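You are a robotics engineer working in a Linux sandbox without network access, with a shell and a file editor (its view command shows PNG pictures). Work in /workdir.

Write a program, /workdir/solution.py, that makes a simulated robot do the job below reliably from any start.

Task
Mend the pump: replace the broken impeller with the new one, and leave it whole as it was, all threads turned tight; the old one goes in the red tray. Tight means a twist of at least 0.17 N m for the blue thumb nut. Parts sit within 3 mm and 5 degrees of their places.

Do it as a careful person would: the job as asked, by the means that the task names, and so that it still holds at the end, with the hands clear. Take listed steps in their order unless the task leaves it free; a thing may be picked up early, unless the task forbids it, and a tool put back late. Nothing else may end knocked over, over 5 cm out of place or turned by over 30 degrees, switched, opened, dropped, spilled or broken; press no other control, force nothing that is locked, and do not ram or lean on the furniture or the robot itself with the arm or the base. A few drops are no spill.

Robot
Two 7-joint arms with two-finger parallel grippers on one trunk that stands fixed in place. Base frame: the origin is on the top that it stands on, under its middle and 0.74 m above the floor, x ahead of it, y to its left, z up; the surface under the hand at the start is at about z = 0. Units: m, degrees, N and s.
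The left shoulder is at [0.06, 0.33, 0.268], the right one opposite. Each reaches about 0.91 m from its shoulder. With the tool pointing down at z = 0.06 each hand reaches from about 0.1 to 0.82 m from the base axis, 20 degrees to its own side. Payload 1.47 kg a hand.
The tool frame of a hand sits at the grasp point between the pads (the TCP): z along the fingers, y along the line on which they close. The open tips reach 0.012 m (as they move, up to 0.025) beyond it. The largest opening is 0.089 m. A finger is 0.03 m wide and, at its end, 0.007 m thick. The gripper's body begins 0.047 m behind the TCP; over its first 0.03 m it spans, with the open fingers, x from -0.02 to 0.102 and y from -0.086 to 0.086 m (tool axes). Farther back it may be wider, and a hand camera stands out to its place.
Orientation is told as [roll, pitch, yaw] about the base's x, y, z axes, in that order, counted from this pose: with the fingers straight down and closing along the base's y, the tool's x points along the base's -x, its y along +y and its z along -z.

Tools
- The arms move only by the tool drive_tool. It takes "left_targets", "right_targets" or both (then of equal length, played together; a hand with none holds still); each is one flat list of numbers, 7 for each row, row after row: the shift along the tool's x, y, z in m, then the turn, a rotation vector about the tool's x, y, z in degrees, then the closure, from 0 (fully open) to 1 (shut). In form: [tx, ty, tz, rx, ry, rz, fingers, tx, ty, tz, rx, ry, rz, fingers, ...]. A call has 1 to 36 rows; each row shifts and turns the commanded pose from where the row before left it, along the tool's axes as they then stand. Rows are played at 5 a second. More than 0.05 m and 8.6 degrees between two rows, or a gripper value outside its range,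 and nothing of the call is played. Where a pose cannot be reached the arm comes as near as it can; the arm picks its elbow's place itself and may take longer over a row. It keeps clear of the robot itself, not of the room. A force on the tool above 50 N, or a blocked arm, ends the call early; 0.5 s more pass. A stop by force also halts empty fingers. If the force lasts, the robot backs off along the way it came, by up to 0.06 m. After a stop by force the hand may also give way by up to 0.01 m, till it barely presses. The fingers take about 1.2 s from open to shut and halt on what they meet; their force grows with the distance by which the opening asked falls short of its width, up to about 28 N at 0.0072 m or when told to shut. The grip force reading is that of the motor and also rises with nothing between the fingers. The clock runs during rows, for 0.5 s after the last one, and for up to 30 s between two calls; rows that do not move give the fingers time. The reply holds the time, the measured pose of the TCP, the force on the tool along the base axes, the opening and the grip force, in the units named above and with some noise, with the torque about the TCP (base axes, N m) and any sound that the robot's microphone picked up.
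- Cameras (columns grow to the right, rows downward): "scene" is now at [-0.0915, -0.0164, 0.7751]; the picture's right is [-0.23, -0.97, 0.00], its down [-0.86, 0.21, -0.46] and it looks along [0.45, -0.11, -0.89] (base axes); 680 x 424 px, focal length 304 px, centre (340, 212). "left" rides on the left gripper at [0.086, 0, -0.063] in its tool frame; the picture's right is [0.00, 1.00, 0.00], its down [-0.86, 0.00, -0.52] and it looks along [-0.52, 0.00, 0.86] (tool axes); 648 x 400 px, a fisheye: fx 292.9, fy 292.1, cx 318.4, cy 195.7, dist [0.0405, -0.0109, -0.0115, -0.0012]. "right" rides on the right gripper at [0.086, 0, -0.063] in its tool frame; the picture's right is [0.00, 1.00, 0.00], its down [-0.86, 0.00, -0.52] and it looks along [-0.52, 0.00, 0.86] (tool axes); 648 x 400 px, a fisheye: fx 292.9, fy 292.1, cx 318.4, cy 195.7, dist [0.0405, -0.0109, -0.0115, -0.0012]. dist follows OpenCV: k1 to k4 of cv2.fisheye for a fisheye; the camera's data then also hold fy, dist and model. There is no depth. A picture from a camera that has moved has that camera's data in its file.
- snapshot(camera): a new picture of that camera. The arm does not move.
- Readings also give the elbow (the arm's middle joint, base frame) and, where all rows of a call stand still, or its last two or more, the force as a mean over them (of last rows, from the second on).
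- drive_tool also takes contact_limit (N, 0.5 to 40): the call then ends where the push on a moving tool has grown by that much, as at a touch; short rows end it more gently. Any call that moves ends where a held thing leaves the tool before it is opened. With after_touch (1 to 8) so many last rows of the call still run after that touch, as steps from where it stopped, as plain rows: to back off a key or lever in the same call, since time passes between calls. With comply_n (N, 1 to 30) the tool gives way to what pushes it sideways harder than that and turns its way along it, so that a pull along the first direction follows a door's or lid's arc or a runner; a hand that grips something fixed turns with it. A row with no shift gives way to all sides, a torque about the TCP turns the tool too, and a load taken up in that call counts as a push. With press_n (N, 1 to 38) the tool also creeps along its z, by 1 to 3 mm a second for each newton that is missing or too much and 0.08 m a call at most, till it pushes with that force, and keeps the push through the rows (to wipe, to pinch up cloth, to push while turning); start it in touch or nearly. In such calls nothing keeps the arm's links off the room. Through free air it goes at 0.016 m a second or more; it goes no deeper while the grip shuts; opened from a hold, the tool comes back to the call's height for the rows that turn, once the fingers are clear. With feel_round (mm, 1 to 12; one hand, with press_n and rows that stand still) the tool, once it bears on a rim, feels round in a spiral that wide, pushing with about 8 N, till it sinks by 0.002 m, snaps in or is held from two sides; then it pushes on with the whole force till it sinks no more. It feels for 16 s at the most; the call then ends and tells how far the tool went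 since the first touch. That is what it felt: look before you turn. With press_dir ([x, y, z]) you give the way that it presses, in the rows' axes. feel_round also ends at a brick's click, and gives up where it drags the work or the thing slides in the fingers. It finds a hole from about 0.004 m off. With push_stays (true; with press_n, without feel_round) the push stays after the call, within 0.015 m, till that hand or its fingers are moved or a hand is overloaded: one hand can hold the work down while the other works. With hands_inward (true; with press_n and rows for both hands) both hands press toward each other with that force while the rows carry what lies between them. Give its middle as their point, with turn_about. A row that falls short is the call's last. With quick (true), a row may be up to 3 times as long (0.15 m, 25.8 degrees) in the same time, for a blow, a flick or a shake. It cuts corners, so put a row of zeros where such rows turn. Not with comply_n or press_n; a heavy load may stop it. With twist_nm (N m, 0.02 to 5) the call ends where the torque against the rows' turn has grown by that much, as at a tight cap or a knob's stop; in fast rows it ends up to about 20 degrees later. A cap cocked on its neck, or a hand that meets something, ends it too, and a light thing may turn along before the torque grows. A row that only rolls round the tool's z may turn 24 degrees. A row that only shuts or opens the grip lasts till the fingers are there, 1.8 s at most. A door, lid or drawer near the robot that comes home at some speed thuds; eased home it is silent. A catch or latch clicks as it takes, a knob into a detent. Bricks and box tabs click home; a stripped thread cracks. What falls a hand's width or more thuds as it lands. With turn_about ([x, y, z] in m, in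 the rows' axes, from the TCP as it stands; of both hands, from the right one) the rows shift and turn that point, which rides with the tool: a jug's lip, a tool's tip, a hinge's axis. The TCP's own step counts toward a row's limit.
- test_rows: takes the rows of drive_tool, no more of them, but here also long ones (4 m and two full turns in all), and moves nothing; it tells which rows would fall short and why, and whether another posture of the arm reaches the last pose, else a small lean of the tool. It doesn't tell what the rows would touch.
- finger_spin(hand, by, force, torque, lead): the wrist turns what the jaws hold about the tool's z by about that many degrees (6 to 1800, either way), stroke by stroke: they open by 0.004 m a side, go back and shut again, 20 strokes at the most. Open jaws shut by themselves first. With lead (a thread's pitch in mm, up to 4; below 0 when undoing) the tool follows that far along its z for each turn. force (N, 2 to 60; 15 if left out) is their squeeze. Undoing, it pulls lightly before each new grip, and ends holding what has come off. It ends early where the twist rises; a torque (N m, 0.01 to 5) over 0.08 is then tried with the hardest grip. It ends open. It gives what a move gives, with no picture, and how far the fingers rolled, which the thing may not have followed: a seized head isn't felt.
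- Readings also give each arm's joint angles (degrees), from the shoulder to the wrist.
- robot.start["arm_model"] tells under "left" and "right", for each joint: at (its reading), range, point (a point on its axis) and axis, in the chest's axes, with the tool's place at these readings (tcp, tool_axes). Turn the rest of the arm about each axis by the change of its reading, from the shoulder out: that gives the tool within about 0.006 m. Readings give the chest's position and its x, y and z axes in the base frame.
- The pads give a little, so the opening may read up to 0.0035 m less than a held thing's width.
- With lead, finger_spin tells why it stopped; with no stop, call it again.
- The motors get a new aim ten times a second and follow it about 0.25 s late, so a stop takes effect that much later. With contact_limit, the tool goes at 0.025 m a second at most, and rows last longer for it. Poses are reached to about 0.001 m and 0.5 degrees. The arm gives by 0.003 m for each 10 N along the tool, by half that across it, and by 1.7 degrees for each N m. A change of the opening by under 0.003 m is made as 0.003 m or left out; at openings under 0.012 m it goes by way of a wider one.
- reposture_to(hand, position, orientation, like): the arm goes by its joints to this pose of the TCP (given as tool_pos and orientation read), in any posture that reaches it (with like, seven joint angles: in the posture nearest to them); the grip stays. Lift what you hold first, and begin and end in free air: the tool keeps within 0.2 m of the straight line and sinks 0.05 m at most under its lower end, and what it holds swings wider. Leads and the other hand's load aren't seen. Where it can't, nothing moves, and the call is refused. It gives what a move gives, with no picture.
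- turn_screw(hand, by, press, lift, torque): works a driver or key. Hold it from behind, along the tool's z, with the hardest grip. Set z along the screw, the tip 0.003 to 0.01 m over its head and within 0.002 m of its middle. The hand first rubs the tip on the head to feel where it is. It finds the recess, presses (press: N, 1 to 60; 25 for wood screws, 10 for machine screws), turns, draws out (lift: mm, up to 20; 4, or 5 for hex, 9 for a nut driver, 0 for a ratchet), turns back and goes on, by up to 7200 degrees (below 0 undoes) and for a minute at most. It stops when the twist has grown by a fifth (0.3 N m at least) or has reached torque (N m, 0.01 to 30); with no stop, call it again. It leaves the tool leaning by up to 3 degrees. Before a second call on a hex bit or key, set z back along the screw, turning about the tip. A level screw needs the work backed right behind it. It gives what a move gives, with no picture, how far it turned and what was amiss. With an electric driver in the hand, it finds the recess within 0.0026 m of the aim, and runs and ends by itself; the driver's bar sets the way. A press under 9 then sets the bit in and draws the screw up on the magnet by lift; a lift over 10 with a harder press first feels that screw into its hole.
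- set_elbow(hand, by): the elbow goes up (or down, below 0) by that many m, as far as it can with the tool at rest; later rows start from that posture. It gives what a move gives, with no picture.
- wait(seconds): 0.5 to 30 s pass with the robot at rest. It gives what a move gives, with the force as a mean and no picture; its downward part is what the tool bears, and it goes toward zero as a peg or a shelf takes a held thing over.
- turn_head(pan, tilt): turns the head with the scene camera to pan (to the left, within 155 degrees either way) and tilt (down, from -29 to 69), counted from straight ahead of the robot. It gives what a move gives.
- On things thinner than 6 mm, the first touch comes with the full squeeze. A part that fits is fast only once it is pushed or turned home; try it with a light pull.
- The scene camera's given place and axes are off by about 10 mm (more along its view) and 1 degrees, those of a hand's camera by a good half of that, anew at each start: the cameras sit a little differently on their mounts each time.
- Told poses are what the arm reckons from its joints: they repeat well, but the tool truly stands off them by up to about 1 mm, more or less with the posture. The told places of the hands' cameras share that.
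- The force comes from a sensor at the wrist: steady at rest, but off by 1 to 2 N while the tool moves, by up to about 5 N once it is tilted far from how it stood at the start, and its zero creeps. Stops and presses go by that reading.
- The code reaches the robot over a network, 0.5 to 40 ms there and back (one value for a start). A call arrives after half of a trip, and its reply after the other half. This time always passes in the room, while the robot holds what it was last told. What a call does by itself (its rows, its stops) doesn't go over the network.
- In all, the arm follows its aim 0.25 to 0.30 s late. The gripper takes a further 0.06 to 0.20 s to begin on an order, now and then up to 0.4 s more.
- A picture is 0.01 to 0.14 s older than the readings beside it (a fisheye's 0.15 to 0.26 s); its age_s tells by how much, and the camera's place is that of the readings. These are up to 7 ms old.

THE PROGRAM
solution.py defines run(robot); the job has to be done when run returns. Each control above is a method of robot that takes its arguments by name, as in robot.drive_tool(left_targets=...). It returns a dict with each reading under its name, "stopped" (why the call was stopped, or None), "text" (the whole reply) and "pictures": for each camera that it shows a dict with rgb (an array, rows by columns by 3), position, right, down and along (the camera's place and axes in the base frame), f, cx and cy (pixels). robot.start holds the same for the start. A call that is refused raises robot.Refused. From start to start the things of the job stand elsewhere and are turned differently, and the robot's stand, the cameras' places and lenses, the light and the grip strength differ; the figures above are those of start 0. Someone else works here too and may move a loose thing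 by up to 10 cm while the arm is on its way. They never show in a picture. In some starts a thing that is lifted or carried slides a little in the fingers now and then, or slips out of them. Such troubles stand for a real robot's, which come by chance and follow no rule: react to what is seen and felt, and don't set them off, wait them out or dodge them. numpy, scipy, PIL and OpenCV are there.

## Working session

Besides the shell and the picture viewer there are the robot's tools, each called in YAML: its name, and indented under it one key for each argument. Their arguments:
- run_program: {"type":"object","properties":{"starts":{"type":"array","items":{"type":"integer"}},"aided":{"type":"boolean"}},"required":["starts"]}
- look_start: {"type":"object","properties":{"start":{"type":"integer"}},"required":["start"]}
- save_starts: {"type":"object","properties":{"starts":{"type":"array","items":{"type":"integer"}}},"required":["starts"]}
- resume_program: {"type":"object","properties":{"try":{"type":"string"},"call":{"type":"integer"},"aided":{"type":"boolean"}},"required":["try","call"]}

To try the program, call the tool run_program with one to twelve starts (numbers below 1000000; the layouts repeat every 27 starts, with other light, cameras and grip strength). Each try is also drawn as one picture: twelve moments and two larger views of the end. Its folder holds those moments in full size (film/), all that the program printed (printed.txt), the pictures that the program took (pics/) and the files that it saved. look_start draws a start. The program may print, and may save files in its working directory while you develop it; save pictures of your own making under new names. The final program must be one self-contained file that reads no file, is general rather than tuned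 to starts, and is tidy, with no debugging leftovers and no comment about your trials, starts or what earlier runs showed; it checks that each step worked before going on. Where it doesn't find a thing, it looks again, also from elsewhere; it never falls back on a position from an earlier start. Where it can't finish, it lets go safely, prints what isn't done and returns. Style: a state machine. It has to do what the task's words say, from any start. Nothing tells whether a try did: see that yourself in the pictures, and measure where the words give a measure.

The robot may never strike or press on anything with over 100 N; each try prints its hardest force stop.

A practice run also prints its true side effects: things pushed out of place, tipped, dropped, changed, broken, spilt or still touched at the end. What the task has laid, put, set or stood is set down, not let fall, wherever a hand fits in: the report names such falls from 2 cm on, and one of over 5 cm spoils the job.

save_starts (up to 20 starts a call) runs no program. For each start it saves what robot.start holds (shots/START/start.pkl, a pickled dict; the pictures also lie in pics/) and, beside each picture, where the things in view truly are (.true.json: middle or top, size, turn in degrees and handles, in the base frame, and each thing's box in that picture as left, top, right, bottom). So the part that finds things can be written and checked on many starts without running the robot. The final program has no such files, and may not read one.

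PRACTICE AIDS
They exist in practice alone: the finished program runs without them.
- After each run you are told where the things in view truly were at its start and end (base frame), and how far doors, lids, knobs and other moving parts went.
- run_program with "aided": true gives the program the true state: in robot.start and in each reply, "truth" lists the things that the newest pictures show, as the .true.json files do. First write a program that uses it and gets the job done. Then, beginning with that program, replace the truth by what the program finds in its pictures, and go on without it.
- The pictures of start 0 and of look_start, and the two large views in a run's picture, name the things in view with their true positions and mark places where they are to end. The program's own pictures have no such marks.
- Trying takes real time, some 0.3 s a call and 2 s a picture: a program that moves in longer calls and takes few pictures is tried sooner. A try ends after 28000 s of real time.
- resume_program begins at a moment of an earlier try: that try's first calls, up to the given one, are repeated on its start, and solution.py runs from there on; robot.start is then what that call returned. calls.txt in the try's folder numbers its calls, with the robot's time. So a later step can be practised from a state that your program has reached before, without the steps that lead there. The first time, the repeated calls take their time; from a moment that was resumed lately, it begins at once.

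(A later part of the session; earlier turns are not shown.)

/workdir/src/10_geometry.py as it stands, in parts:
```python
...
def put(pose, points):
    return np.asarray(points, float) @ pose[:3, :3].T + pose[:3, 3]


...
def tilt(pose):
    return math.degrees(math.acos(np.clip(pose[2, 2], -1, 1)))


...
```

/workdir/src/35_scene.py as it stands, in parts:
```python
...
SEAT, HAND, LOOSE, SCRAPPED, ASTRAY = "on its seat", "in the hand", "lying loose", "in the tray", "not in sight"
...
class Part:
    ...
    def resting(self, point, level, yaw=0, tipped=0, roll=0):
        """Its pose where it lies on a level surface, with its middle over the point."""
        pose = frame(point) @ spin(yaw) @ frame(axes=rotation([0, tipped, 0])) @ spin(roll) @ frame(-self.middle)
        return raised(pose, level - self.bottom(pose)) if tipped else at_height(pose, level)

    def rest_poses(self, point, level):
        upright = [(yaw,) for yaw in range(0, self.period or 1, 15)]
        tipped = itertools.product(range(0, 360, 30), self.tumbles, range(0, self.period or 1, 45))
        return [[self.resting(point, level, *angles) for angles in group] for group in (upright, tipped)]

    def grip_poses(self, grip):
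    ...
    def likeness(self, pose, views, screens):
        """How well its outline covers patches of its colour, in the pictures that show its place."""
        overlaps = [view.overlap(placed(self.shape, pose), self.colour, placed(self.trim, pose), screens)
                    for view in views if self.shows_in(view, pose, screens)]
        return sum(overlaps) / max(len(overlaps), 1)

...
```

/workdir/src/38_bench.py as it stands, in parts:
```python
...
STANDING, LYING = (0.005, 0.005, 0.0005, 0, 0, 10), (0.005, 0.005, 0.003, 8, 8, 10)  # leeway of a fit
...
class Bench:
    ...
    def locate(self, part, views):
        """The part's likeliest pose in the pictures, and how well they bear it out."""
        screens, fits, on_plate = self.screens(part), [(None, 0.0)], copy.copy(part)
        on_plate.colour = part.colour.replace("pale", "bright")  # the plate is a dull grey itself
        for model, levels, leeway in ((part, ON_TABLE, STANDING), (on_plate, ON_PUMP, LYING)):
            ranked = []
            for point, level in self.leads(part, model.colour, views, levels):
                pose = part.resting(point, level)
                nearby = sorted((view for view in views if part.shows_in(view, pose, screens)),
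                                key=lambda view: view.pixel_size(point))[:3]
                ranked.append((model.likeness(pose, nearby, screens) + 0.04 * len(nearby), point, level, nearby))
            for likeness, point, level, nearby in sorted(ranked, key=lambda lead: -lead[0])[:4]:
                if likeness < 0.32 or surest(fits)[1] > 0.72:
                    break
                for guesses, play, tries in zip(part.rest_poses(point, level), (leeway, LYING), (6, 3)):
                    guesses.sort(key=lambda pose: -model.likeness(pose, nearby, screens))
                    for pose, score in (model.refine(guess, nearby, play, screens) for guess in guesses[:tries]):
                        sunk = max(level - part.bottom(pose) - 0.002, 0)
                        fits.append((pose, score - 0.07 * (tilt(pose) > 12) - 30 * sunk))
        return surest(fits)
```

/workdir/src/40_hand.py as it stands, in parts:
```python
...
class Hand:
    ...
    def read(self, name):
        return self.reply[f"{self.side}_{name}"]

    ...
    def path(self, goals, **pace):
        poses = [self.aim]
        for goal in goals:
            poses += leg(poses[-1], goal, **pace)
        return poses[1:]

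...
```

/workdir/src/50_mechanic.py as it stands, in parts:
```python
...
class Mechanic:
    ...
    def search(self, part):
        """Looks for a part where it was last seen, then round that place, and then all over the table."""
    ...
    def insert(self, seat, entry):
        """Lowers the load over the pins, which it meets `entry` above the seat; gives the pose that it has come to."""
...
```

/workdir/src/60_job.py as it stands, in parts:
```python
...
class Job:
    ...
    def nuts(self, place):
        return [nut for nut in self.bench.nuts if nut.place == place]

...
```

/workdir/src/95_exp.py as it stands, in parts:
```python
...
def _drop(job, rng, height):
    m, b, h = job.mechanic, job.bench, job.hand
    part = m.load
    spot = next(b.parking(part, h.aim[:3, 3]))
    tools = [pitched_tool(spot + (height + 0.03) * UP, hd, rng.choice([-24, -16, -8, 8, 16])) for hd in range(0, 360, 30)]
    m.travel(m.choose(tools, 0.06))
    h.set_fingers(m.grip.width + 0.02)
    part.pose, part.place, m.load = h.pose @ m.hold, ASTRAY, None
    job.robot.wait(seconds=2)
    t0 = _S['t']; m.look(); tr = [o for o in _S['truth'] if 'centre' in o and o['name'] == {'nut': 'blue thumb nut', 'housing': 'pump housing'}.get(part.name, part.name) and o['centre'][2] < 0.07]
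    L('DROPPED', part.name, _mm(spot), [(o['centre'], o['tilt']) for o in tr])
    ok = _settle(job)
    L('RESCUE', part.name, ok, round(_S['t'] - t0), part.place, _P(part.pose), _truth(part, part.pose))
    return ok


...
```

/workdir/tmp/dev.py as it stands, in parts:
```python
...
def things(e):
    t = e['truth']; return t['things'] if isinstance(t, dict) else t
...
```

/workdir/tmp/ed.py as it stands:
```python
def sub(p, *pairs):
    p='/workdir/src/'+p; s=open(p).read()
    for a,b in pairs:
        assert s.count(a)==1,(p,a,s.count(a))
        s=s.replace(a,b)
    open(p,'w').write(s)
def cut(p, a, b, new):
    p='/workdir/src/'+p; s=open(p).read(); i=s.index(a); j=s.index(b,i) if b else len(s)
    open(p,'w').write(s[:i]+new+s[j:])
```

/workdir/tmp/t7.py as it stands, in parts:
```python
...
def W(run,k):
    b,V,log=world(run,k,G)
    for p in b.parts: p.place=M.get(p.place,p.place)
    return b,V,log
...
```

```bash
cd /workdir; ls runs | grep ^032; cat tmp/dev.py; for r in $(ls runs | grep ^032); do echo "== $r"; grep -E "DROPPED|RESCUE|locate|!!" runs/$r/log.txt | cut -c1-150 | head -40; done | head -220
```

```text
032_start134
032_start135
032_start136
032_start137
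032_start139
032_start141
032_start142
032_start144
import sys, pickle, json, glob, numpy as np, cv2
def load(*mods):
    g = {}
    for m in mods:
        exec(compile(open(f'/workdir/src/{m}.py').read(), m, 'exec'), g)
    return g
def overlay(view, solids, screens=(), span=2, crop=None, scale=3, g=None):
    im = np.clip(view.rgb[..., ::-1], 0, 255).astype(np.uint8)
    P, sl, off, clear = view.match_edges(solids, screens, span)
    uv = view.project(P) if len(P) else np.zeros((0, 2))
    if crop is None:
        lo = np.maximum(uv.min(0) - 15, 0).astype(int); hi = (uv.max(0) + 15).astype(int); crop = (*lo, *hi)
    im = cv2.resize(im[crop[1]:crop[3], crop[0]:crop[2]], None, fx=scale, fy=scale, interpolation=cv2.INTER_CUBIC)
    for p, o, c in zip(uv, off, clear):
        q = (p - crop[:2] + 0.5) * scale - 0.5
        col = (0, 255, 0) if c > 0.3 and abs(o) < 0.5 else (0, 255, 255) if c > 0.3 and abs(o) < 1 else (0, 0, 255) if c > 0.3 else (255, 0, 255)
        cv2.circle(im, tuple(int(v * 16) for v in q), 16, col, -1, cv2.LINE_AA, 4)
    return im
def sheet(ims, cols, out):
    h = max(i.shape[0] for i in ims); w = max(i.shape[1] for i in ims)
    rows = (len(ims) + cols - 1) // cols
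    g = np.zeros((rows * h, cols * w, 3), np.uint8)
    for k, i in enumerate(ims): g[k // cols * h:k // cols * h + i.shape[0], k % cols * w:k % cols * w + i.shape[1]] = i
    cv2.imwrite(out, g)
def picture(path):
    d = json.load(open(path[:-4] + '.json')); d['rgb'] = cv2.imread(path)[..., ::-1].copy(); return d
def things(e):
    t = e['truth']; return t['things'] if isinstance(t, dict) else t
def world(run, k, G):
    """Bench and views of a run as they were at look k."""
    log = pickle.load(open(f'/workdir/runs/{run}/log.pkl', 'rb'))
    cam = G['Camera'](log[0]['pic'], log[0]['tool']); cam.mount = log[-1]['mount']; cam.table = log[-1]['table']
    b = G['Bench'](); e = log[k]; b.place_pump(log[-1]['pump']); b.clutter = e['clutter'].astype(float)
    for p, (pose, place) in zip(b.parts, e['parts']): p.pose, p.place = pose, place
    class Vs:
        def __getitem__(s, i): e = log[i]; return G['View'](cam, e['pic'], e['tool'], e['gap'])
    return b, Vs(), log
ALL = ('10_geometry', '20_shapes', '30_vision', '35_scene', '38_bench', '40_hand', '50_mechanic')
def heat(H, s=3): return cv2.resize(cv2.applyColorMap((np.sqrt(np.clip(H[::-1, ::-1] / 0.3, 0, 1)) * 255).astype(np.uint8), cv2.COLORMAP_TURBO), None, fx=s, fy=s, interpolation=cv2.INTER_NEAREST)
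== 032_start134
  44.0 locate new impeller n11 0.92 [372.1, -18.2, 0.8] yaw28.1 tilt0.0 err[0.1, -0.2, 0.3] tt0 ty-62
  44.0 locate tray n11 0.80 [230.7, -250.6, 1.0] yaw96.0 tilt0.0 err[0.7, -0.6, 0.5] tt0 ty-84
 148.7 DROPPED nut [232.5, -102.5, 0.0] []
 170.5 locate nut n2 0.78 [274.9, -124.3, 16.8] yaw-84.4 tilt179.4 
 222.1 locate nut n2 0.74 [256.8, -132.0, 10.9] yaw139.8 tilt86.2 err[-0.5, -0.5, -1.6] tt90 ty3
 269.1 locate nut n2 0.85 [256.1, -130.4, -0.0] yaw-0.0 tilt0.0 err[0.1, -0.4, -0.5] tt0 ty17
 269.1 RESCUE nut True 121 lying loose [256.1, -130.4, -0.0] yaw-0.0 tilt0.0 err[0.1, -0.4, -0.5] tt0 ty17
 276.2 !! pick the nut is not where it was seen
 298.5 locate nut n2 0.82 [211.6, -78.4, 0.0] yaw-0.0 tilt0.0 err[-0.4, 0.6, -0.5] tt0 ty17
 326.2 DROPPED nut [202.5, -92.5, 0.0] [([0.098, -0.088, 0.008], 0)]
 350.3 locate nut n2 0.87 [97.2, -88.2, -0.0] yaw-0.0 tilt0.0 err[-0.8, -0.2, -0.5] tt0 ty38
 350.3 RESCUE nut True 25 lying loose [97.2, -88.2, -0.0] yaw-0.0 tilt0.0 err[-0.8, -0.2, -0.5] tt0 ty38
 377.4 DROPPED nut [192.5, -87.5, 0.0] [([0.161, -0.148, 0.013], 90)]
 399.7 locate nut n2 0.67 [163.9, -154.2, 13.5] yaw39.7 tilt86.5 err[0.5, 0.9, 1.0] tt90 ty-158
 448.8 RESCUE nut True 72 lying loose [203.1, -101.6, -0.2] yaw6.9 tilt0.0 err[0.1, 0.4, -0.7] tt0 ty141
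 476.2 DROPPED new impeller [277.5, -117.5, 0.0] [([0.277, -0.13, 0.012], 0)]
 499.3 locate new impeller n2 0.91 [276.6, -130.6, 0.2] yaw0.9 tilt0.0 err[-0.4, -0.6, -0.3] tt0 ty-88
 499.3 RESCUE new impeller True 24 lying loose [276.6, -130.6, 0.2] yaw0.9 tilt0.0 err[-0.4, -0.6, -0.3] tt0 ty-88
 531.3 DROPPED new impeller [272.5, -122.5, 0.0] [([0.27, -0.119, 0.012], 0)]
 554.2 locate new impeller n2 0.90 [270.0, -119.3, 0.1] yaw59.8 tilt0.0 err[-0.0, -0.3, -0.4] tt0 ty-30
 554.2 RESCUE new impeller True 24 lying loose [270.0, -119.3, 0.1] yaw59.8 tilt0.0 err[-0.0, -0.3, -0.4] tt0 ty-30
== 032_start135
  45.4 locate new impeller n11 0.85 [352.4, -228.5, 0.2] yaw45.5 tilt0.0 err[0.4, 0.5, -0.3] tt0 ty-42
  45.4 locate tray n11 0.82 [317.9, -354.1, -0.5] yaw95.4 tilt0.0 truth none
 149.1 DROPPED nut [247.5, -102.5, 0.0] [([0.198, -0.237, 0.008], 180)]
 171.6 locate nut n2 0.60 [199.5, -234.4, -0.3] yaw15.0 tilt0.0 err[1.5, 2.6, -0.8] tt180 ty81
 171.6 RESCUE nut True 24 lying loose [199.5, -234.4, -0.3] yaw15.0 tilt0.0 err[1.5, 2.6, -0.8] tt180 ty81
 186.4 !! pick the nut is not where it was seen
 209.2 locate nut n2 0.61 [198.7, -236.8, -0.2] yaw-29.9 tilt0.0 err[0.7, 0.2, -0.7] tt180 ty81
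 223.0 !! pick the nut is not where it was seen
 246.4 locate nut n2 0.66 [197.9, -236.3, -0.2] yaw14.9 tilt0.0 err[-0.1, 0.7, -0.7] tt180 ty81
 260.6 !! pick the nut is not where it was seen
 283.2 locate nut n2 0.71 [197.7, -236.8, 16.0] yaw-170.7 tilt178.7 err[-0.3, 0.0, 0.5] tt180 ty81
 330.1 locate nut n2 0.59 [267.1, -188.3, 13.1] yaw113.7 tilt88.2 err[1.6, -3.7, 0.3] tt90 ty-156
 342.5 locate nut n3 0.66 [258.3, -170.8, 13.1] yaw31.8 tilt94.3 err[-0.7, 0.4, -0.5] tt90 ty-156
 403.0 locate nut n2 0.60 [248.2, -173.2, 11.7] yaw-174.1 tilt90.4 err[-0.2, -4.7, -1.4] tt90 ty0
 459.7 !! pick the nut is not where it was seen
 483.4 locate nut n2 0.61 [256.6, -141.3, -0.1] yaw-4.8 tilt0.0 
 495.6 !! pick the nut is not where it was seen
 519.1 locate nut n2 0.74 [255.7, -141.6, 14.7] yaw-95.1 tilt179.7 
 557.5 locate nut n2 0.60 [253.9, -152.7, -0.3] yaw9.6 tilt0.0 err[0.9, 0.3, -0.8] tt180 ty-39
 566.4 locate nut n3 0.59 [254.0, -152.8, -0.4] yaw9.6 tilt0.0 err[1.0, 0.2, -0.9] tt180 ty-39
 576.8 locate nut n4 0.59 [254.0, -152.8, -0.4] yaw9.6 tilt0.0 err[1.0, 0.2, -0.9] tt180 ty-39
 590.6 locate nut n5 0.71 [253.2, -153.3, 15.8] yaw-144.6 tilt179.3 err[0.2, -0.2, 0.3] tt180 ty-39
 646.7 locate nut n2 0.73 [254.2, -152.1, 12.8] yaw103.3 tilt84.4 err[-0.5, 0.4, 0.5] tt90 ty-2
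 687.6 locate nut n2 0.84 [259.0, -141.6, 0.1] yaw10.0 tilt0.0 err[0.0, -0.6, -0.4] tt0 ty-30
 719.6 DROPPED nut [257.5, -142.5, 0.0] [([0.186, -0.235, 0.008], 0)]
 738.7 !! unwind: the arm falls short of its aim
 749.2 !! recover: the arm falls short of its aim
 762.0 !! recover: the arm falls short of its aim
 780.4 !! unwind: the arm falls short of its aim
 790.9 !! recover: the arm falls short of its aim
 804.3 !! recover: the arm falls short of its aim
 804.3 RESCUE nut False 86 not in sight [255.7, -146.3, 87.4] yaw60.0 tilt8.0 err[70.2, 89.6, 86.9] tt0 ty30
 838.2 DROPPED new impeller [282.5, -487.5, 0.0] [([0.256, -0.471, 0.012], 0)]
 868.1 locate new impeller n2 0.87 [256.4, -470.8, 0.6] yaw34.3 tilt0.0 err[0.4, 0.2, 0.1] tt0 ty-145
 879.9 !! unwind: the arm falls short of its aim
 888.8 !! recover: the arm falls short of its aim
 901.2 !! recover: the arm falls short of its aim
 916.9 RESCUE new impeller True 80 lying loose [255.1, -470.7, 0.6] yaw34.2 tilt0.0 err[-0.9, 0.3, 0.1] tt0 ty-145
 948.7 DROPPED new impeller [277.5, -492.5, 0.0] [([0.273, -0.491, 0.012], 0)]
 958.0 !! recover: the arm falls short of its aim
== 032_start136
  44.8 locate new impeller n11 0.87 [206.2, -239.1, 1.0] yaw45.1 tilt0.0 err[0.2, 0.9, 0.5] tt0 ty46
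  44.8 locate tray n11 0.83 [247.7, -373.0, 0.5] yaw107.7 tilt0.0 truth none
 144.6 DROPPED nut [217.5, -97.5, 0.0] [([-0.132, 0.032, -0.695], 15)]
 166.9 locate nut n2 0.61 [470.5, -526.5, 0.1] yaw10.9 tilt0.0 err[167.5, -607.5, -105.4] tt0 ty-90
 166.9 RESCUE nut True 23 lying loose [470.5, -526.5, 0.1] yaw10.9 tilt0.0 err[167.5, -607.5, -105.4] tt0 ty-90
 166.9 !! pick there is no room to take hold of the nut
 195.8 locate nut n2 0.00 none 
 201.8 locate nut n3 0.00 none 
 201.8 locate nut n3 0.00 none 
 207.2 locate nut n4 0.00 none 
 213.0 locate nut n5 0.00 none 
 227.1 locate nut n8 0.00 none 
 227.1 !! search: the nut is not to be found
 254.4 locate nut n2 0.00 none 
 258.1 locate nut n3 0.00 none 
 258.1 locate nut n3 0.00 none 
 262.5 locate nut n4 0.00 none 
 266.1 locate nut n5 0.00 none 
 277.8 locate nut n8 0.00 none 
 277.8 !! search: the nut is not to be found
 303.2 locate nut n2 0.00 none 
 306.9 locate nut n3 0.00 none 
 306.9 locate nut n3 0.00 none 
 311.2 locate nut n4 0.00 none 
 314.7 locate nut n5 0.00 none 
 327.7 locate nut n8 0.00 none 
 327.7 !! search: the nut is not to be found
 354.4 locate nut n2 0.00 none 
 357.5 locate nut n3 0.00 none 
 357.5 locate nut n3 0.00 none 
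 362.8 locate nut n4 0.00 none 
 366.4 locate nut n5 0.00 none 
 378.9 locate nut n8 0.00 none 
 378.9 !! search: the nut is not to be found
 406.3 locate nut n2 0.00 none 
 410.2 locate nut n3 0.00 none 
 410.2 locate nut n3 0.00 none 
 414.8 locate nut n4 0.00 none 
 418.4 locate nut n5 0.00 none 
 431.6 locate nut n8 0.00 none 
== 032_start137
  44.7 locate new impeller n11 0.88 [255.9, 26.2, 0.6] yaw45.1 tilt0.0 err[-0.1, -0.8, 0.1] tt0 ty-135
  44.7 locate tray n11 0.75 [56.1, -186.4, 0.4] yaw74.5 tilt0.0 err[1.1, -1.4, -0.1] tt0 ty-106
 146.1 DROPPED nut [277.5, 97.5, 0.0] [([0.415, 0.061, 0.008], 180)]
 168.6 locate nut n2 0.62 [414.0, 62.3, -0.0] yaw-15.8 tilt0.0 err[-1.0, 1.3, -0.5] tt180 ty-176
 168.6 RESCUE nut True 24 lying loose [414.0, 62.3, -0.0] yaw-15.8 tilt0.0 err[-1.0, 1.3, -0.5] tt180 ty-176
 176.6 !! pick the nut is not where it was seen
 200.9 locate nut n2 0.61 [415.6, 60.5, -0.3] yaw-24.9 tilt0.0 err[0.6, -0.5, -0.8] tt180 ty-176
 209.4 !! pick the nut is not where it was seen
 233.2 locate nut n2 0.60 [415.5, 61.0, -0.4] yaw9.8 tilt0.0 err[0.5, 0.0, -0.9] tt180 ty-176
 240.8 locate nut n3 0.62 [415.5, 61.1, -0.5] yaw9.8 tilt0.0 err[0.5, 0.1, -1.0] tt180 ty-176
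 256.2 !! pick the nut is not where it was seen
 280.2 locate nut n2 0.60 [415.4, 61.1, -0.4] yaw-25.1 tilt0.0 err[0.4, 0.1, -0.9] tt180 ty-176
 293.7 !! pick the nut is not where it was seen
 318.1 locate nut n2 0.61 [415.6, 60.7, -0.4] yaw-10.0 tilt0.0 err[0.6, -0.3, -0.9] tt180 ty-176
 326.6 !! pick the nut is not where it was seen
 351.1 locate nut n2 0.64 [415.4, 61.2, -0.3] yaw0.1 tilt0.0 err[0.4, 0.2, -0.8] tt180 ty-176
 379.8 DROPPED nut [347.5, 102.5, 0.0] []
 404.8 locate nut n2 0.73 [363.0, 154.6, 16.5] yaw-179.2 tilt178.4 
 443.6 locate nut n2 0.67 [327.1, 123.4, 10.0] yaw-97.4 tilt87.2 err[-1.7, -0.6, -2.6] tt90 ty-106
 460.6 !! set_right: the nut is not where it was seen
 484.9 locate nut n2 0.68 [327.7, 123.1, 10.7] yaw-98.5 tilt87.9 err[-1.1, -0.7, -2.1] tt90 ty-106
 501.5 !! set_right: the nut is not where it was seen
 526.0 locate nut n2 0.62 [329.2, 122.9, 11.5] yaw-2.7 tilt73.5 err[0.1, -0.8, 0.6] tt90 ty-106
 546.8 !! set_right: the nut is not where it was seen
 570.8 locate nut n2 0.71 [328.0, 123.3, 10.9] yaw-45.9 tilt84.5 err[-0.8, -0.7, -1.4] tt90 ty-106
 611.9 locate nut n2 0.58 [301.1, 117.3, 12.4] yaw178.7 tilt92.7 err[-5.4, -0.8, -1.0] tt90 ty-95
 619.9 locate nut n3 0.59 [300.3, 116.7, 12.8] yaw-105.8 tilt95.7 err[-6.3, -0.9, -0.9] tt90 ty-95
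 633.3 locate nut n4 0.60 [301.1, 118.1, 13.0] yaw98.9 tilt95.1 err[-5.5, -0.5, -0.7] tt90 ty-95
 650.5 locate nut n5 0.67 [320.7, 116.9, 12.4] yaw-121.6 tilt85.4 err[-0.7, -0.8, -0.0] tt90 ty-95
 697.5 RESCUE nut True 319 lying loose [308.2, 114.8, -0.2] yaw-16.4 tilt0.0 err[-0.8, -1.2, -0.7] tt0 ty104
 725.8 DROPPED new impeller [237.5, 132.5, 0.0] [([0.233, 0.133, 0.012], 0)]
 750.1 locate new impeller n2 0.88 [233.5, 132.5, 0.0] yaw43.8 tilt0.0 err[0.5, -0.5, -0.5] tt0 ty-136
 750.1 RESCUE new impeller True 25 lying loose [233.5, 132.5, 0.0] yaw43.8 tilt0.0 err[0.5, -0.5, -0.5] tt0 ty-136
 782.3 DROPPED new impeller [237.5, 137.5, 0.0] [([0.236, 0.142, 0.012], 0)]
 807.6 locate new impeller n2 0.92 [235.6, 140.6, 0.1] yaw63.2 tilt0.0 err[-0.4, -1.4, -0.4] tt0 ty154
 807.6 RESCUE new impeller True 26 lying loose [235.6, 140.6, 0.1] yaw63.2 tilt0.0 err[-0.4, -1.4, -0.4] tt0 ty154
== 032_start139
  45.2 locate new impeller n11 0.86 [314.5, 89.1, 0.6] yaw80.1 tilt0.0 err[-0.5, 0.1, 0.1] tt0 ty-99
  45.2 locate tray n11 0.83 [126.1, -138.9, 0.7] yaw19.7 tilt0.0 err[1.1, 0.1, 0.2] tt0 ty19
 142.8 DROPPED nut [217.5, -52.5, 0.0] [([0.192, -0.209, 0.013], 90)]
 166.3 locate nut n2 0.58 [187.1, -212.1, 3.5] yaw-3.6 tilt40.3 err[-0.2, -4.3, -3.8] tt90 ty-144
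 179.9 locate nut n3 0.57 [198.0, -219.8, 10.5] yaw178.9 tilt85.1 err[2.1, -4.4, -1.8] tt90 ty-144
 193.3 locate nut n4 0.57 [198.0, -219.8, 10.5] yaw178.9 tilt85.1 err[2.1, -4.4, -1.8] tt90 ty-144
 208.7 locate nut n5 0.57 [198.0, -219.8, 10.5] yaw178.9 tilt85.1 err[2.1, -4.4, -1.8] tt90 ty-144
 223.1 locate nut n6 0.60 [189.0, -205.9, 11.2] yaw-52.3 tilt65.0 err[1.7, -1.8, 1.3] tt90 ty-144
 253.7 !! set_right: the nut is not where it was seen
 277.1 locate nut n2 0.70 [188.1, -203.6, 12.8] yaw-18.4 tilt79.7 err[0.8, -0.3, 1.2] tt90 ty-144
 327.1 RESCUE nut True 185 lying loose [218.5, -55.4, -0.1] yaw101.3 tilt0.0 err[-0.5, 0.6, -0.6] tt0 ty12
 351.7 DROPPED nut [217.5, -52.5, 0.0] [([0.266, -0.032, 0.008], 0)]
 374.2 locate nut n2 0.91 [266.4, -31.6, 0.0] yaw10.0 tilt0.0 err[0.4, 0.4, -0.5] tt0 ty106
 374.2 RESCUE nut True 24 lying loose [266.4, -31.6, 0.0] yaw10.0 tilt0.0 err[0.4, 0.4, -0.5] tt0 ty106
 402.5 DROPPED nut [222.5, -52.5, 0.0] [([0.123, -0.053, 0.008], 0)]
 424.4 locate nut n2 0.84 [122.6, -53.3, -0.1] yaw-0.0 tilt0.0 err[-0.4, -0.3, -0.6] tt0 ty-159
 424.4 RESCUE nut True 23 lying loose [122.6, -53.3, -0.1] yaw-0.0 tilt0.0 err[-0.4, -0.3, -0.6] tt0 ty-159
 455.2 DROPPED new impeller [232.5, -57.5, 0.0] [([0.236, -0.065, 0.012], 0)]
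 477.8 locate new impeller n2 0.90 [235.5, -64.5, -0.1] yaw39.5 tilt0.0 err[-0.5, 0.5, -0.6] tt0 ty-51
 477.8 RESCUE new impeller True 24 lying loose [235.5, -64.5, -0.1] yaw39.5 tilt0.0 err[-0.5, 0.5, -0.6] tt0 ty-51
 509.4 DROPPED new impeller [232.5, -62.5, 0.0] [([0.232, -0.071, 0.012], 0)]
 532.4 locate new impeller n2 0.94 [231.9, -71.2, 0.2] yaw28.1 tilt0.0 err[-0.1, -0.2, -0.3] tt0 ty-62
 532.4 RESCUE new impeller True 24 lying loose [231.9, -71.2, 0.2] yaw28.1 tilt0.0 err[-0.1, -0.2, -0.3] tt0 ty-62
== 032_start141
  45.6 locate new impeller n11 0.88 [121.7, 139.3, 0.4] yaw32.0 tilt0.0 err[-0.3, -0.7, -0.1] tt0 ty32
  45.6 locate tray n11 0.84 [205.7, -205.2, 0.1] yaw11.6 tilt0.0 err[0.7, -2.2, -0.4] tt0 ty-168
 157.1 DROPPED nut [197.5, -72.5, 0.0] [([0.042, -0.095, 0.013], 90)]
 179.4 locate nut n2 0.67 [45.7, -98.3, 12.2] yaw147.6 tilt67.7 err[-1.2, 1.6, 2.1] tt90 ty-125
 193.9 !! set_right: the arm falls short of its aim
 220.1 locate new impeller n2 0.88 [121.8, 139.6, 0.3] yaw31.6 tilt0.0 err[-0.2, -0.4, -0.2] tt0 ty32
 246.3 !! set_right: the arm falls short of its aim
 272.5 locate new impeller n2 0.92 [121.8, 139.5, 0.1] yaw31.8 tilt0.0 err[-0.2, -0.5, -0.4] tt0 ty32
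 321.9 locate nut n2 0.87 [197.4, -101.9, -0.1] yaw5.0 tilt0.0 err[-0.6, 0.1, -0.6] tt0 ty-156
 321.9 RESCUE nut True 166 lying loose [197.4, -101.9, -0.1] yaw5.0 tilt0.0 err[-0.6, 0.1, -0.6] tt0 ty-156
 349.4 DROPPED nut [197.5, -97.5, 0.0] [([0.102, -0.128, 0.008], 0)]
 372.7 locate nut n2 0.89 [101.7, -128.6, -0.1] yaw-0.0 tilt0.0 err[-0.3, -0.6, -0.6] tt0 ty14
 372.7 RESCUE nut True 24 lying loose [101.7, -128.6, -0.1] yaw-0.0 tilt0.0 err[-0.3, -0.6, -0.6] tt0 ty14
 406.6 DROPPED nut [192.5, -92.5, 0.0] [([0.248, -0.054, 0.008], 180)]
 430.3 locate nut n2 0.74 [247.3, -53.8, 15.8] yaw180.0 tilt179.0 err[-0.8, 0.1, 0.3] tt180 ty-124
 440.9 locate new impeller n2 0.92 [121.6, 139.7, 0.2] yaw31.7 tilt0.0 err[-0.4, -0.3, -0.3] tt0 ty32
 485.2 locate nut n2 0.69 [187.5, -80.5, -0.3] yaw10.0 tilt0.0 err[-0.5, 0.5, -0.8] tt180 ty-144
 485.2 RESCUE nut True 80 lying loose [187.5, -80.5, -0.3] yaw10.0 tilt0.0 err[-0.5, 0.5, -0.8] tt180 ty-144
 520.8 DROPPED new impeller [257.5, -52.5, 0.0] [([0.25, -0.056, 0.014], 134)]
 544.3 locate nut n2 0.75 [187.2, -81.1, 15.2] yaw-119.8 tilt178.9 err[-0.7, -0.2, -0.3] tt180 ty-144
 553.9 locate new impeller n2 0.67 [253.0, -52.8, 21.4] yaw-97.9 tilt177.9 err[3.2, 3.6, -4.1] tt134 ty-74
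 594.7 !! set_right: the nut is not where it was seen
 619.0 locate nut n2 0.63 [187.8, -80.6, -0.1] yaw15.1 tilt0.0 err[-0.2, 0.4, -0.6] tt180 ty-144
 668.1 locate new impeller n2 0.56 [212.9, 27.0, 25.2] yaw3.8 tilt90.9 err[-44.5, 66.6, 11.0] tt134 ty50
 701.6 locate new impeller n3 0.65 [253.2, -49.9, 25.3] yaw126.9 tilt162.5 err[-1.4, 1.9, 0.3] tt134 ty50
 746.1 !! set_right: the new impeller is not where it was seen
 773.3 locate nut n2 0.61 [187.6, -80.8, -0.3] yaw-0.0 tilt0.0 err[-0.4, 0.2, -0.8] tt180 ty-144
 787.0 locate new impeller n2 0.52 [252.9, -53.7, -0.2] yaw58.8 tilt0.0 err[-5.1, -2.7, -2.7] tt134 ty50
 823.0 locate new impeller n3 0.51 [253.4, -53.7, -0.0] yaw46.5 tilt0.0 err[-4.6, -2.7, -2.5] tt134 ty50
 856.1 locate new impeller n4 0.53 [254.2, -49.1, 21.8] yaw71.0 tilt151.0 err[-2.8, -3.6, -2.2] tt134 ty50
 889.5 locate new impeller n5 0.82 [249.6, -50.0, 23.3] yaw120.1 tilt134.9 err[-0.3, 0.3, 1.2] tt134 ty50
 957.0 locate new impeller n2 0.93 [252.9, -68.6, -0.1] yaw29.7 tilt0.0 err[-1.1, -0.6, -0.6] tt0 ty-150
 957.0 RESCUE new impeller True 437 lying loose [252.9, -68.6, -0.1] yaw29.7 tilt0.0 err[-1.1, -0.6, -0.6] tt0 ty-150
 991.7 DROPPED new impeller [257.5, -57.5, 0.0] [([0.263, -0.063, 0.012], 0)]
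1014.9 locate nut n2 0.72 [187.4, -80.9, -0.3] yaw-20.0 tilt0.0 err[-0.6, 0.1, -0.8] tt180 ty-144
1028.3 locate new impeller n2 0.94 [262.6, -63.2, -0.2] yaw15.6 tilt0.0 err[-0.4, -0.2, -0.7] tt0 ty-74
1028.3 RESCUE new impeller True 38 lying loose [262.6, -63.2, -0.2] yaw15.6 tilt0.0 err[-0.4, -0.2, -0.7] tt0 ty-74
== 032_start142
  45.6 locate new impeller n11 0.83 [355.0, -254.5, 0.5] yaw79.8 tilt0.0 err[-0.0, -0.5, 0.0] tt0 ty81
  45.6 locate tray n11 0.80 [405.0, -423.3, 0.5] yaw152.6 tilt0.0 truth none
 148.3 DROPPED nut [187.5, 97.5, 0.0] []
 171.0 locate nut n2 0.76 [151.7, 176.1, 15.7] yaw-60.0 tilt178.8 
 208.4 locate nut n2 0.55 [177.3, 94.0, -0.2] yaw-10.3 tilt0.0 err[0.3, 0.0, -0.7] tt180 ty-8
 215.7 locate nut n3 0.48 [177.3, 94.0, -0.2] yaw-10.2 tilt0.0 err[0.3, -0.0, -0.7] tt180 ty-8
 227.4 locate nut n4 0.48 [177.3, 94.0, -0.2] yaw-10.2 tilt0.0 err[0.3, -0.0, -0.7] tt180 ty-8
 238.9 locate nut n5 0.67 [177.0, 93.5, 16.8] yaw155.2 tilt179.2 err[0.1, -0.5, 1.3] tt180 ty-8
 288.3 locate nut n2 0.77 [172.0, 102.0, -0.2] yaw0.0 tilt0.0 err[-1.0, -1.0, -0.7] tt0 ty-129
 288.3 RESCUE nut True 141 lying loose [172.0, 102.0, -0.2] yaw0.0 tilt0.0 err[-1.0, -1.0, -0.7] tt0 ty-129
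 314.6 DROPPED nut [187.5, 102.5, 0.0] [([0.288, 0.441, -0.727], 90)]
 338.7 locate nut n2 0.00 none 
 342.0 locate nut n3 0.00 none 
 345.9 locate nut n4 0.00 none 
 349.8 locate nut n5 0.00 none 
 353.7 locate nut n6 0.00 none 
```

```bash
cd /workdir; cat > tmp/cls.py <<'EOF'
import sys,re,time; sys.path.insert(0,'tmp')
from t7 import *
import pickle
cases=[]
for run in sys.argv[1:]:
    last=None; L=open(f'runs/{run}/log.txt').read().split('\n')
    for l in L:
        m=re.match(r'\s*([\d.]+) look (\d+) ',l)
        if m: last=int(m[2])
        m=re.match(r'\s*([\d.]+) locate (nut|new impeller) n(\d+) ([\d.]+) (.*)',l)
        if m and int(m[3])==2 and re.search(r'tt(\d+)',l) and int(re.search(r'tt(\d+)',l)[1])>0:
            cases.append((run,last,m[2],float(m[4]),l))
for run,k,name,sc,l in cases:
    b,V,log=W(run,k); p=b.nuts[0] if name=='nut' else b.new
    p.place=ASTRAY; t=time.time()
    r=b.locate(p,[V[k-1],V[k]])
    key={'nut':'blue thumb nut'}.get(name,name)
    c=[o for e in (log[k],log[k-1]) for o in things(e) if o['name']==key and 'centre' in o]
    mid=put(r[0],(0,0,p.height/2)) if r[0] is not None else np.zeros(3)
    o=min(c,key=lambda o:np.linalg.norm(mid-o['centre']))
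    print(run[-3:],k,name[:3],'was %.2f %5s'%(sc,re.search(r'tilt([\d.]+)',l)[1]),'| now %.2f tilt %.0f true %d'%(r[1],tilt(r[0]) if r[0] is not None else -1,o['tilt']),'err %.1f'%(1000*np.linalg.norm(mid-o['centre'])),'%.1fs'%(time.time()-t),flush=True)
EOF
python3 - <<'EOF'
import sys; sys.path.insert(0,'tmp')
from ed import *
sub('35_scene.py',("""        upright = [(yaw,) for yaw in range(0, self.period or 1, 15)]
        tipped = itertools.product(range(0, 360, 30), self.tumbles, range(0, self.period or 1, 45))
        return [[self.resting(point, level, *angles) for angles in group] for group in (upright, tipped)]
""","""        \"\"\"For each tilt at which it can lie, the ways in which it can be turned.\"\"\"
        groups = []
        for tipped in (0, *self.tumbles):
            turns = range(0, 360, 30) if tipped % 180 else [0]
            rolls = range(0, self.period or 1, 45 if tipped % 180 else 15)
            groups.append([self.resting(point, level, yaw, tipped, roll) for yaw in turns for roll in rolls])
        return groups
"""))
sub('38_bench.py',("""                for guesses, play, tries in zip(part.rest_poses(point, level), (leeway, LYING), (6, 3)):
                    guesses.sort(key=lambda pose: -model.likeness(pose, nearby, screens))
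""","""                for guesses in part.rest_poses(point, level):
                    guesses.sort(key=lambda pose: -model.likeness(pose, nearby, screens))
                    play, tries = (leeway, 6) if tilt(guesses[0]) < 1 else (LYING, 2)
"""))
EOF
(python3 tmp/cls.py 032_start135 032_start139 032_start142 032_start134 > tmp/a.txt &  python3 tmp/cls.py 032_start137 032_start141 032_start144 > tmp/b.txt; wait); cat tmp/a.txt tmp/b.txt
```

```text
135 16 nut was 0.60   0.0 | now 0.78 tilt 178 true 180 err 0.4 4.0s
135 23 nut was 0.61   0.0 | now 0.71 tilt 179 true 180 err 1.2 6.1s
135 30 nut was 0.66   0.0 | now 0.73 tilt 179 true 180 err 1.0 3.2s
135 37 nut was 0.71 178.7 | now 0.71 tilt 179 true 180 err 1.2 6.6s
135 43 nut was 0.59  88.2 | now 0.61 tilt 88 true 90 err 4.0 11.9s
135 51 nut was 0.60  90.4 | now 0.60 tilt 90 true 90 err 4.9 12.8s
135 74 nut was 0.60   0.0 | now 0.70 tilt 179 true 180 err 1.6 8.2s
135 83 nut was 0.73  84.4 | now 0.73 tilt 84 true 90 err 0.8 3.6s
139 16 nut was 0.58  40.3 | now 0.58 tilt 93 true 90 err 5.9 13.3s
139 27 nut was 0.70  79.7 | now 0.70 tilt 80 true 90 err 1.5 10.4s
142 22 nut was 0.55   0.0 | now 0.64 tilt 179 true 180 err 1.6 6.6s
134 22 nut was 0.74  86.2 | now 0.74 tilt 86 true 90 err 1.7 3.5s
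134 52 nut was 0.67  86.5 | now 0.69 tilt 86 true 90 err 3.5 8.1s
137 16 nut was 0.62   0.0 | now 0.73 tilt 179 true 180 err 2.7 1.8s
137 22 nut was 0.61   0.0 | now 0.73 tilt 178 true 180 err 0.8 3.2s
137 28 nut was 0.60   0.0 | now 0.72 tilt 179 true 180 err 0.9 6.4s
137 36 nut was 0.60   0.0 | now 0.73 tilt 178 true 180 err 1.0 3.2s
137 43 nut was 0.61   0.0 | now 0.70 tilt 178 true 180 err 0.7 6.3s
137 49 nut was 0.64   0.0 | now 0.74 tilt 180 true 180 err 0.6 2.9s
137 64 nut was 0.67  87.2 | now 0.67 tilt 87 true 90 err 3.1 2.7s
137 71 nut was 0.68  87.9 | now 0.68 tilt 88 true 90 err 2.4 2.4s
137 78 nut was 0.62  73.5 | now 0.64 tilt 92 true 90 err 2.8 6.5s
137 85 nut was 0.71  84.5 | now 0.71 tilt 85 true 90 err 1.8 5.6s
137 92 nut was 0.58  92.7 | now 0.58 tilt 93 true 90 err 5.5 6.3s
141 16 nut was 0.67  67.7 | now 0.67 tilt 68 true 90 err 2.9 9.0s
141 53 nut was 0.74 179.0 | now 0.74 tilt 179 true 180 err 0.8 3.0s
141 61 nut was 0.69   0.0 | now 0.76 tilt 179 true 180 err 0.7 2.6s
141 70 nut was 0.75 178.9 | now 0.75 tilt 179 true 180 err 0.8 3.8s
141 72 new was 0.67 177.9 | now 0.87 tilt 136 true 134 err 1.3 9.6s
141 80 nut was 0.63   0.0 | now 0.73 tilt 179 true 180 err 1.7 8.8s
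141 86 new was 0.56  90.9 | now 0.75 tilt 137 true 134 err 1.5 8.3s
141 94 nut was 0.61   0.0 | now 0.71 tilt 178 true 180 err 0.9 9.5s
141 96 new was 0.52   0.0 | now 0.53 tilt 107 true 134 err 7.7 43.4s
141 114 nut was 0.72   0.0 | now 0.77 tilt 179 true 180 err 1.0 3.9s
144 16 nut was 0.55   0.0 | now 0.66 tilt 179 true 180 err 0.7 6.4s
144 25 nut was 0.70  84.8 | now 0.70 tilt 85 true 90 err 1.0 4.8s
144 39 nut was 0.66  77.4 | now 0.66 tilt 77 true 90 err 2.3 2.9s
144 44 nut was 0.69  88.4 | now 0.69 tilt 88 true 90 err 2.6 11.5s
144 49 nut was 0.67  88.2 | now 0.67 tilt 88 true 90 err 1.0 6.0s
144 54 nut was 0.68  90.8 | now 0.68 tilt 91 true 90 err 0.6 6.1s
144 59 nut was 0.68  89.3 | now 0.68 tilt 89 true 90 err 0.6 5.0s
144 64 nut was 0.70  88.1 | now 0.70 tilt 88 true 90 err 0.7 6.1s
144 69 nut was 0.66  89.4 | now 0.66 tilt 89 true 90 err 1.2 7.1s
144 74 nut was 0.72  89.7 | now 0.72 tilt 90 true 90 err 0.7 6.5s
144 79 nut was 0.67  88.3 | now 0.67 tilt 88 true 90 err 0.6 4.8s
144 84 nut was 0.69  89.1 | now 0.69 tilt 89 true 90 err 0.6 4.8s
144 89 nut was 0.74  89.3 | now 0.74 tilt 89 true 90 err 0.8 2.9s
144 94 nut was 0.71  89.5 | now 0.71 tilt 90 true 90 err 0.7 6.4s
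144 99 nut was 0.68  89.9 | now 0.68 tilt 90 true 90 err 0.6 6.2s
144 104 nut was 0.64   0.0 | now 0.65 tilt 89 true 90 err 0.7 6.2s
144 110 nut was 0.71  91.7 | now 0.71 tilt 92 true 90 err 2.6 5.1s
144 115 nut was 0.70  88.4 | now 0.70 tilt 88 true 90 err 0.8 5.7s
144 120 nut was 0.67  89.7 | now 0.67 tilt 90 true 90 err 0.9 4.8s
144 125 nut was 0.69  88.9 | now 0.69 tilt 89 true 90 err 0.8 6.2s
144 130 nut was 0.68  88.3 | now 0.68 tilt 88 true 90 err 1.3 6.4s
144 135 nut was 0.71  89.8 | now 0.71 tilt 90 true 90 err 0.6 6.0s
```

```bash
cd /workdir; grep -E "DROPPED|RESCUE|locate|!!|recognise" runs/032_start144/log.txt | cut -c1-150 | sed -n 3,40p; sed -n '/def route/,/def descend/p' tmp/park.py | head; cat tmp/park.py | head -40
```

```text
 150.2 DROPPED nut [262.5, -157.5, 0.0] [([0.245, -0.189, 0.008], 180)]
 163.3 recognise new impeller n3 0.91 [320.3, -197.6, 0.2] yaw25.1 tilt0.0 err[-0.7, -0.6, -0.3] tt0 ty-154
 163.3 recognise tray n3 0.88 [339.1, -440.8, 0.1] yaw99.9 tilt0.0 truth none
 172.0 locate nut n2 0.55 [245.1, -189.0, -0.2] yaw15.1 tilt0.0 err[0.1, 0.0, -0.7] tt180 ty-51
 179.0 locate nut n3 0.56 [245.2, -189.1, -0.6] yaw0.1 tilt0.0 err[0.2, -0.1, -1.1] tt180 ty-51
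 191.9 locate nut n4 0.55 [245.0, -188.9, -0.3] yaw-4.8 tilt0.0 err[0.0, 0.1, -0.8] tt180 ty-51
 205.9 locate nut n5 0.70 [244.5, -189.6, 15.7] yaw-29.1 tilt179.0 err[-0.4, -0.5, 0.3] tt180 ty-51
 222.3 recognise nut n1 0.86 [244.7, -189.7, 15.4] yaw-29.1 tilt179.7 err[-0.4, -0.7, -0.1] tt180 ty-51
 226.9 recognise nut n2 0.88 [245.1, -189.0, 16.6] yaw-29.1 tilt179.4 err[0.1, 0.1, 1.1] tt180 ty-51
 232.0 recognise nut n1 0.79 [244.7, -189.0, 16.0] yaw-29.1 tilt179.1 err[-0.3, 0.1, 0.5] tt180 ty-51
 256.3 locate nut n2 0.70 [334.0, -278.5, 13.0] yaw82.7 tilt84.8 err[-0.4, 0.6, 0.7] tt90 ty47
 264.4 recognise nut n1 0.77 [335.0, -278.8, 13.3] yaw68.7 tilt89.6 err[0.4, 0.2, 0.4] tt90 ty47
 270.7 recognise nut n2 0.81 [334.9, -279.1, 13.2] yaw35.0 tilt90.2 err[0.3, -0.0, 0.1] tt90 ty47
 275.6 recognise nut n1 0.89 [335.2, -279.4, 13.1] yaw-4.1 tilt91.3 err[0.7, -0.3, -0.1] tt90 ty47
 291.6 recognise nut n1 0.83 [324.2, -274.5, -0.3] yaw107.4 tilt0.0 err[0.2, 0.5, -0.8] tt0 ty32
 300.4 RESCUE nut True 151 lying loose [324.2, -274.5, -0.3] yaw107.4 tilt0.0 err[0.2, 0.5, -0.8] tt0 ty32
 307.6 recognise nut n1 0.89 [323.6, -274.9, -0.4] yaw97.4 tilt0.0 err[-0.4, 0.1, -0.9] tt0 ty32
 311.2 recognise nut n2 0.88 [324.0, -275.4, 0.3] yaw97.4 tilt0.0 err[-0.0, -0.4, -0.2] tt0 ty32
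 315.9 recognise nut n1 0.84 [324.1, -275.2, 0.7] yaw97.4 tilt0.0 err[0.1, -0.2, 0.2] tt0 ty32
 325.5 DROPPED nut [327.5, -277.5, 0.0] [([0.546, -0.179, 0.012], 90)]
 338.1 recognise new impeller n3 0.89 [320.5, -198.1, 0.8] yaw27.1 tilt0.0 err[-0.5, -1.1, 0.3] tt0 ty-154
 338.1 recognise tray n3 0.88 [339.4, -441.3, 0.8] yaw99.5 tilt0.0 truth none
 347.8 locate nut n2 0.66 [549.5, -186.8, 10.9] yaw167.4 tilt77.4 err[-1.0, -2.0, 0.5] tt90 ty-152
 347.8 !! set_right: there is no room to take hold of the nut
 362.3 recognise new impeller n3 0.91 [320.5, -197.7, 0.6] yaw26.8 tilt0.0 err[-0.5, -0.7, 0.1] tt0 ty-154
 362.3 recognise tray n3 0.84 [339.3, -440.6, 0.6] yaw99.4 tilt0.0 truth none
 372.7 locate nut n2 0.69 [541.6, -170.8, 9.8] yaw13.3 tilt88.4 err[-0.8, 1.6, -1.9] tt90 ty-152
 372.7 !! set_right: there is no room to take hold of the nut
 397.0 recognise new impeller n3 0.90 [320.6, -197.7, 0.4] yaw25.8 tilt0.0 err[-0.4, -0.7, -0.1] tt0 ty-154
 397.0 recognise tray n3 0.89 [339.7, -440.6, 0.7] yaw99.8 tilt0.0 truth none
 414.1 locate nut n2 0.67 [541.5, -172.0, 11.5] yaw-60.0 tilt88.2 err[-0.8, 0.5, -0.3] tt90 ty-152
 414.1 !! set_right: there is no room to take hold of the nut
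 436.3 recognise new impeller n3 0.91 [320.2, -198.1, 0.7] yaw26.7 tilt0.0 err[-0.8, -1.1, 0.2] tt0 ty-154
 436.3 recognise tray n3 0.86 [338.9, -441.3, 1.0] yaw99.2 tilt0.0 truth none
 451.5 locate nut n2 0.68 [542.6, -171.7, 11.8] yaw31.9 tilt90.8 err[-0.4, 0.4, -0.3] tt90 ty-152
 451.5 !! set_right: there is no room to take hold of the nut
 473.1 recognise new impeller n3 0.91 [320.5, -197.8, 1.0] yaw26.3 tilt0.0 err[-0.5, -0.8, 0.5] tt0 ty-154
 473.1 recognise tray n3 0.85 [339.6, -440.2, 1.4] yaw99.7 tilt0.0 truth none
import sys,glob,math; sys.path.insert(0,'tmp')
from t7 import *
from multiprocessing import Pool
g=G
class FH:
    def __init__(s): s.aim=g['LOOKOUTS'][1]; s.opening=0.04
    def reaches(s,*goals): return all(0.11<np.linalg.norm(g['arm_line'](t))<0.648 for t in goals)
    def set_fingers(s,o): s.opening=o
def mech(b,V):
    m=g['Mechanic'].__new__(g['Mechanic']); m.bench=b; m.hand=FH(); m.camera=V[0].camera; m.load=m.grip=m.hold=None; return m
def free(b,p,pose,margin=0.005):
    H=g['widened'](np.maximum(b.clutter,g['tops'](b.solids(p))),margin)
    P=put(pose,p.points)
    return H[g['cells'](P)].max()<0.004 and min(np.linalg.norm(P[:,:2]-q[:2],axis=1).min() for q in g['POSTS'])>0.075
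def trial(m,p,rng,n):
    b=m.bench; home=p.pose; ok=tot=0; bad=[]
    for _ in range(n*4):
        pose=g['frame'](rng.uniform(0.05,0.1)*g['unit'](rng.uniform(0,360)))@home
        if not free(b,p,pose): continue
        p.pose=pose; p.place=LOOSE; tot+=1
        try: m.plan_grip(p); ok+=1
        except g['Trouble']: bad.append(np.round(pose[:2,3],2).tolist())
        if tot>=n: break
    p.pose=home; p.place=LOOSE
    return ok,tot,bad
def one(run):
    b,V,log=W(run,11); m=mech(b,V); rng=np.random.default_rng(1)
    b.clutter=log[min(len(log)-1,30)]['clutter'].astype(float)
    for p in b.parts[:5]: p.place=SEAT; p.pose=p.seat
    t=[o for o in things(log[0])+things(log[1])+things(log[3])+things(log[4]) if o['name']=='new impeller'][0]
    b.new.pose=b.new.resting(np.array(t['centre']),0,t['yaw']); b.new.place=LOOSE
    out=[]; res=[]
    for p in b.parts[:4]:
        near=p.pose[:3,3]; p.place=HAND
        spot=next(b.parking(p,near),None)
        p.pose=p.resting(spot,0,bearing(p.seat[:,0])); p.place=LOOSE
        out.append(f"({spot[0]:.2f},{spot[1]:.2f})")
    b.old.place=ASTRAY if 0 else SCRAPPED; b.old.pose=b.tray.pose
    for p in (b.nuts[0],b.nuts[1],b.nuts[2],b.housing,b.new):
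        r=trial(m,p,rng,8); res.append(r)
```

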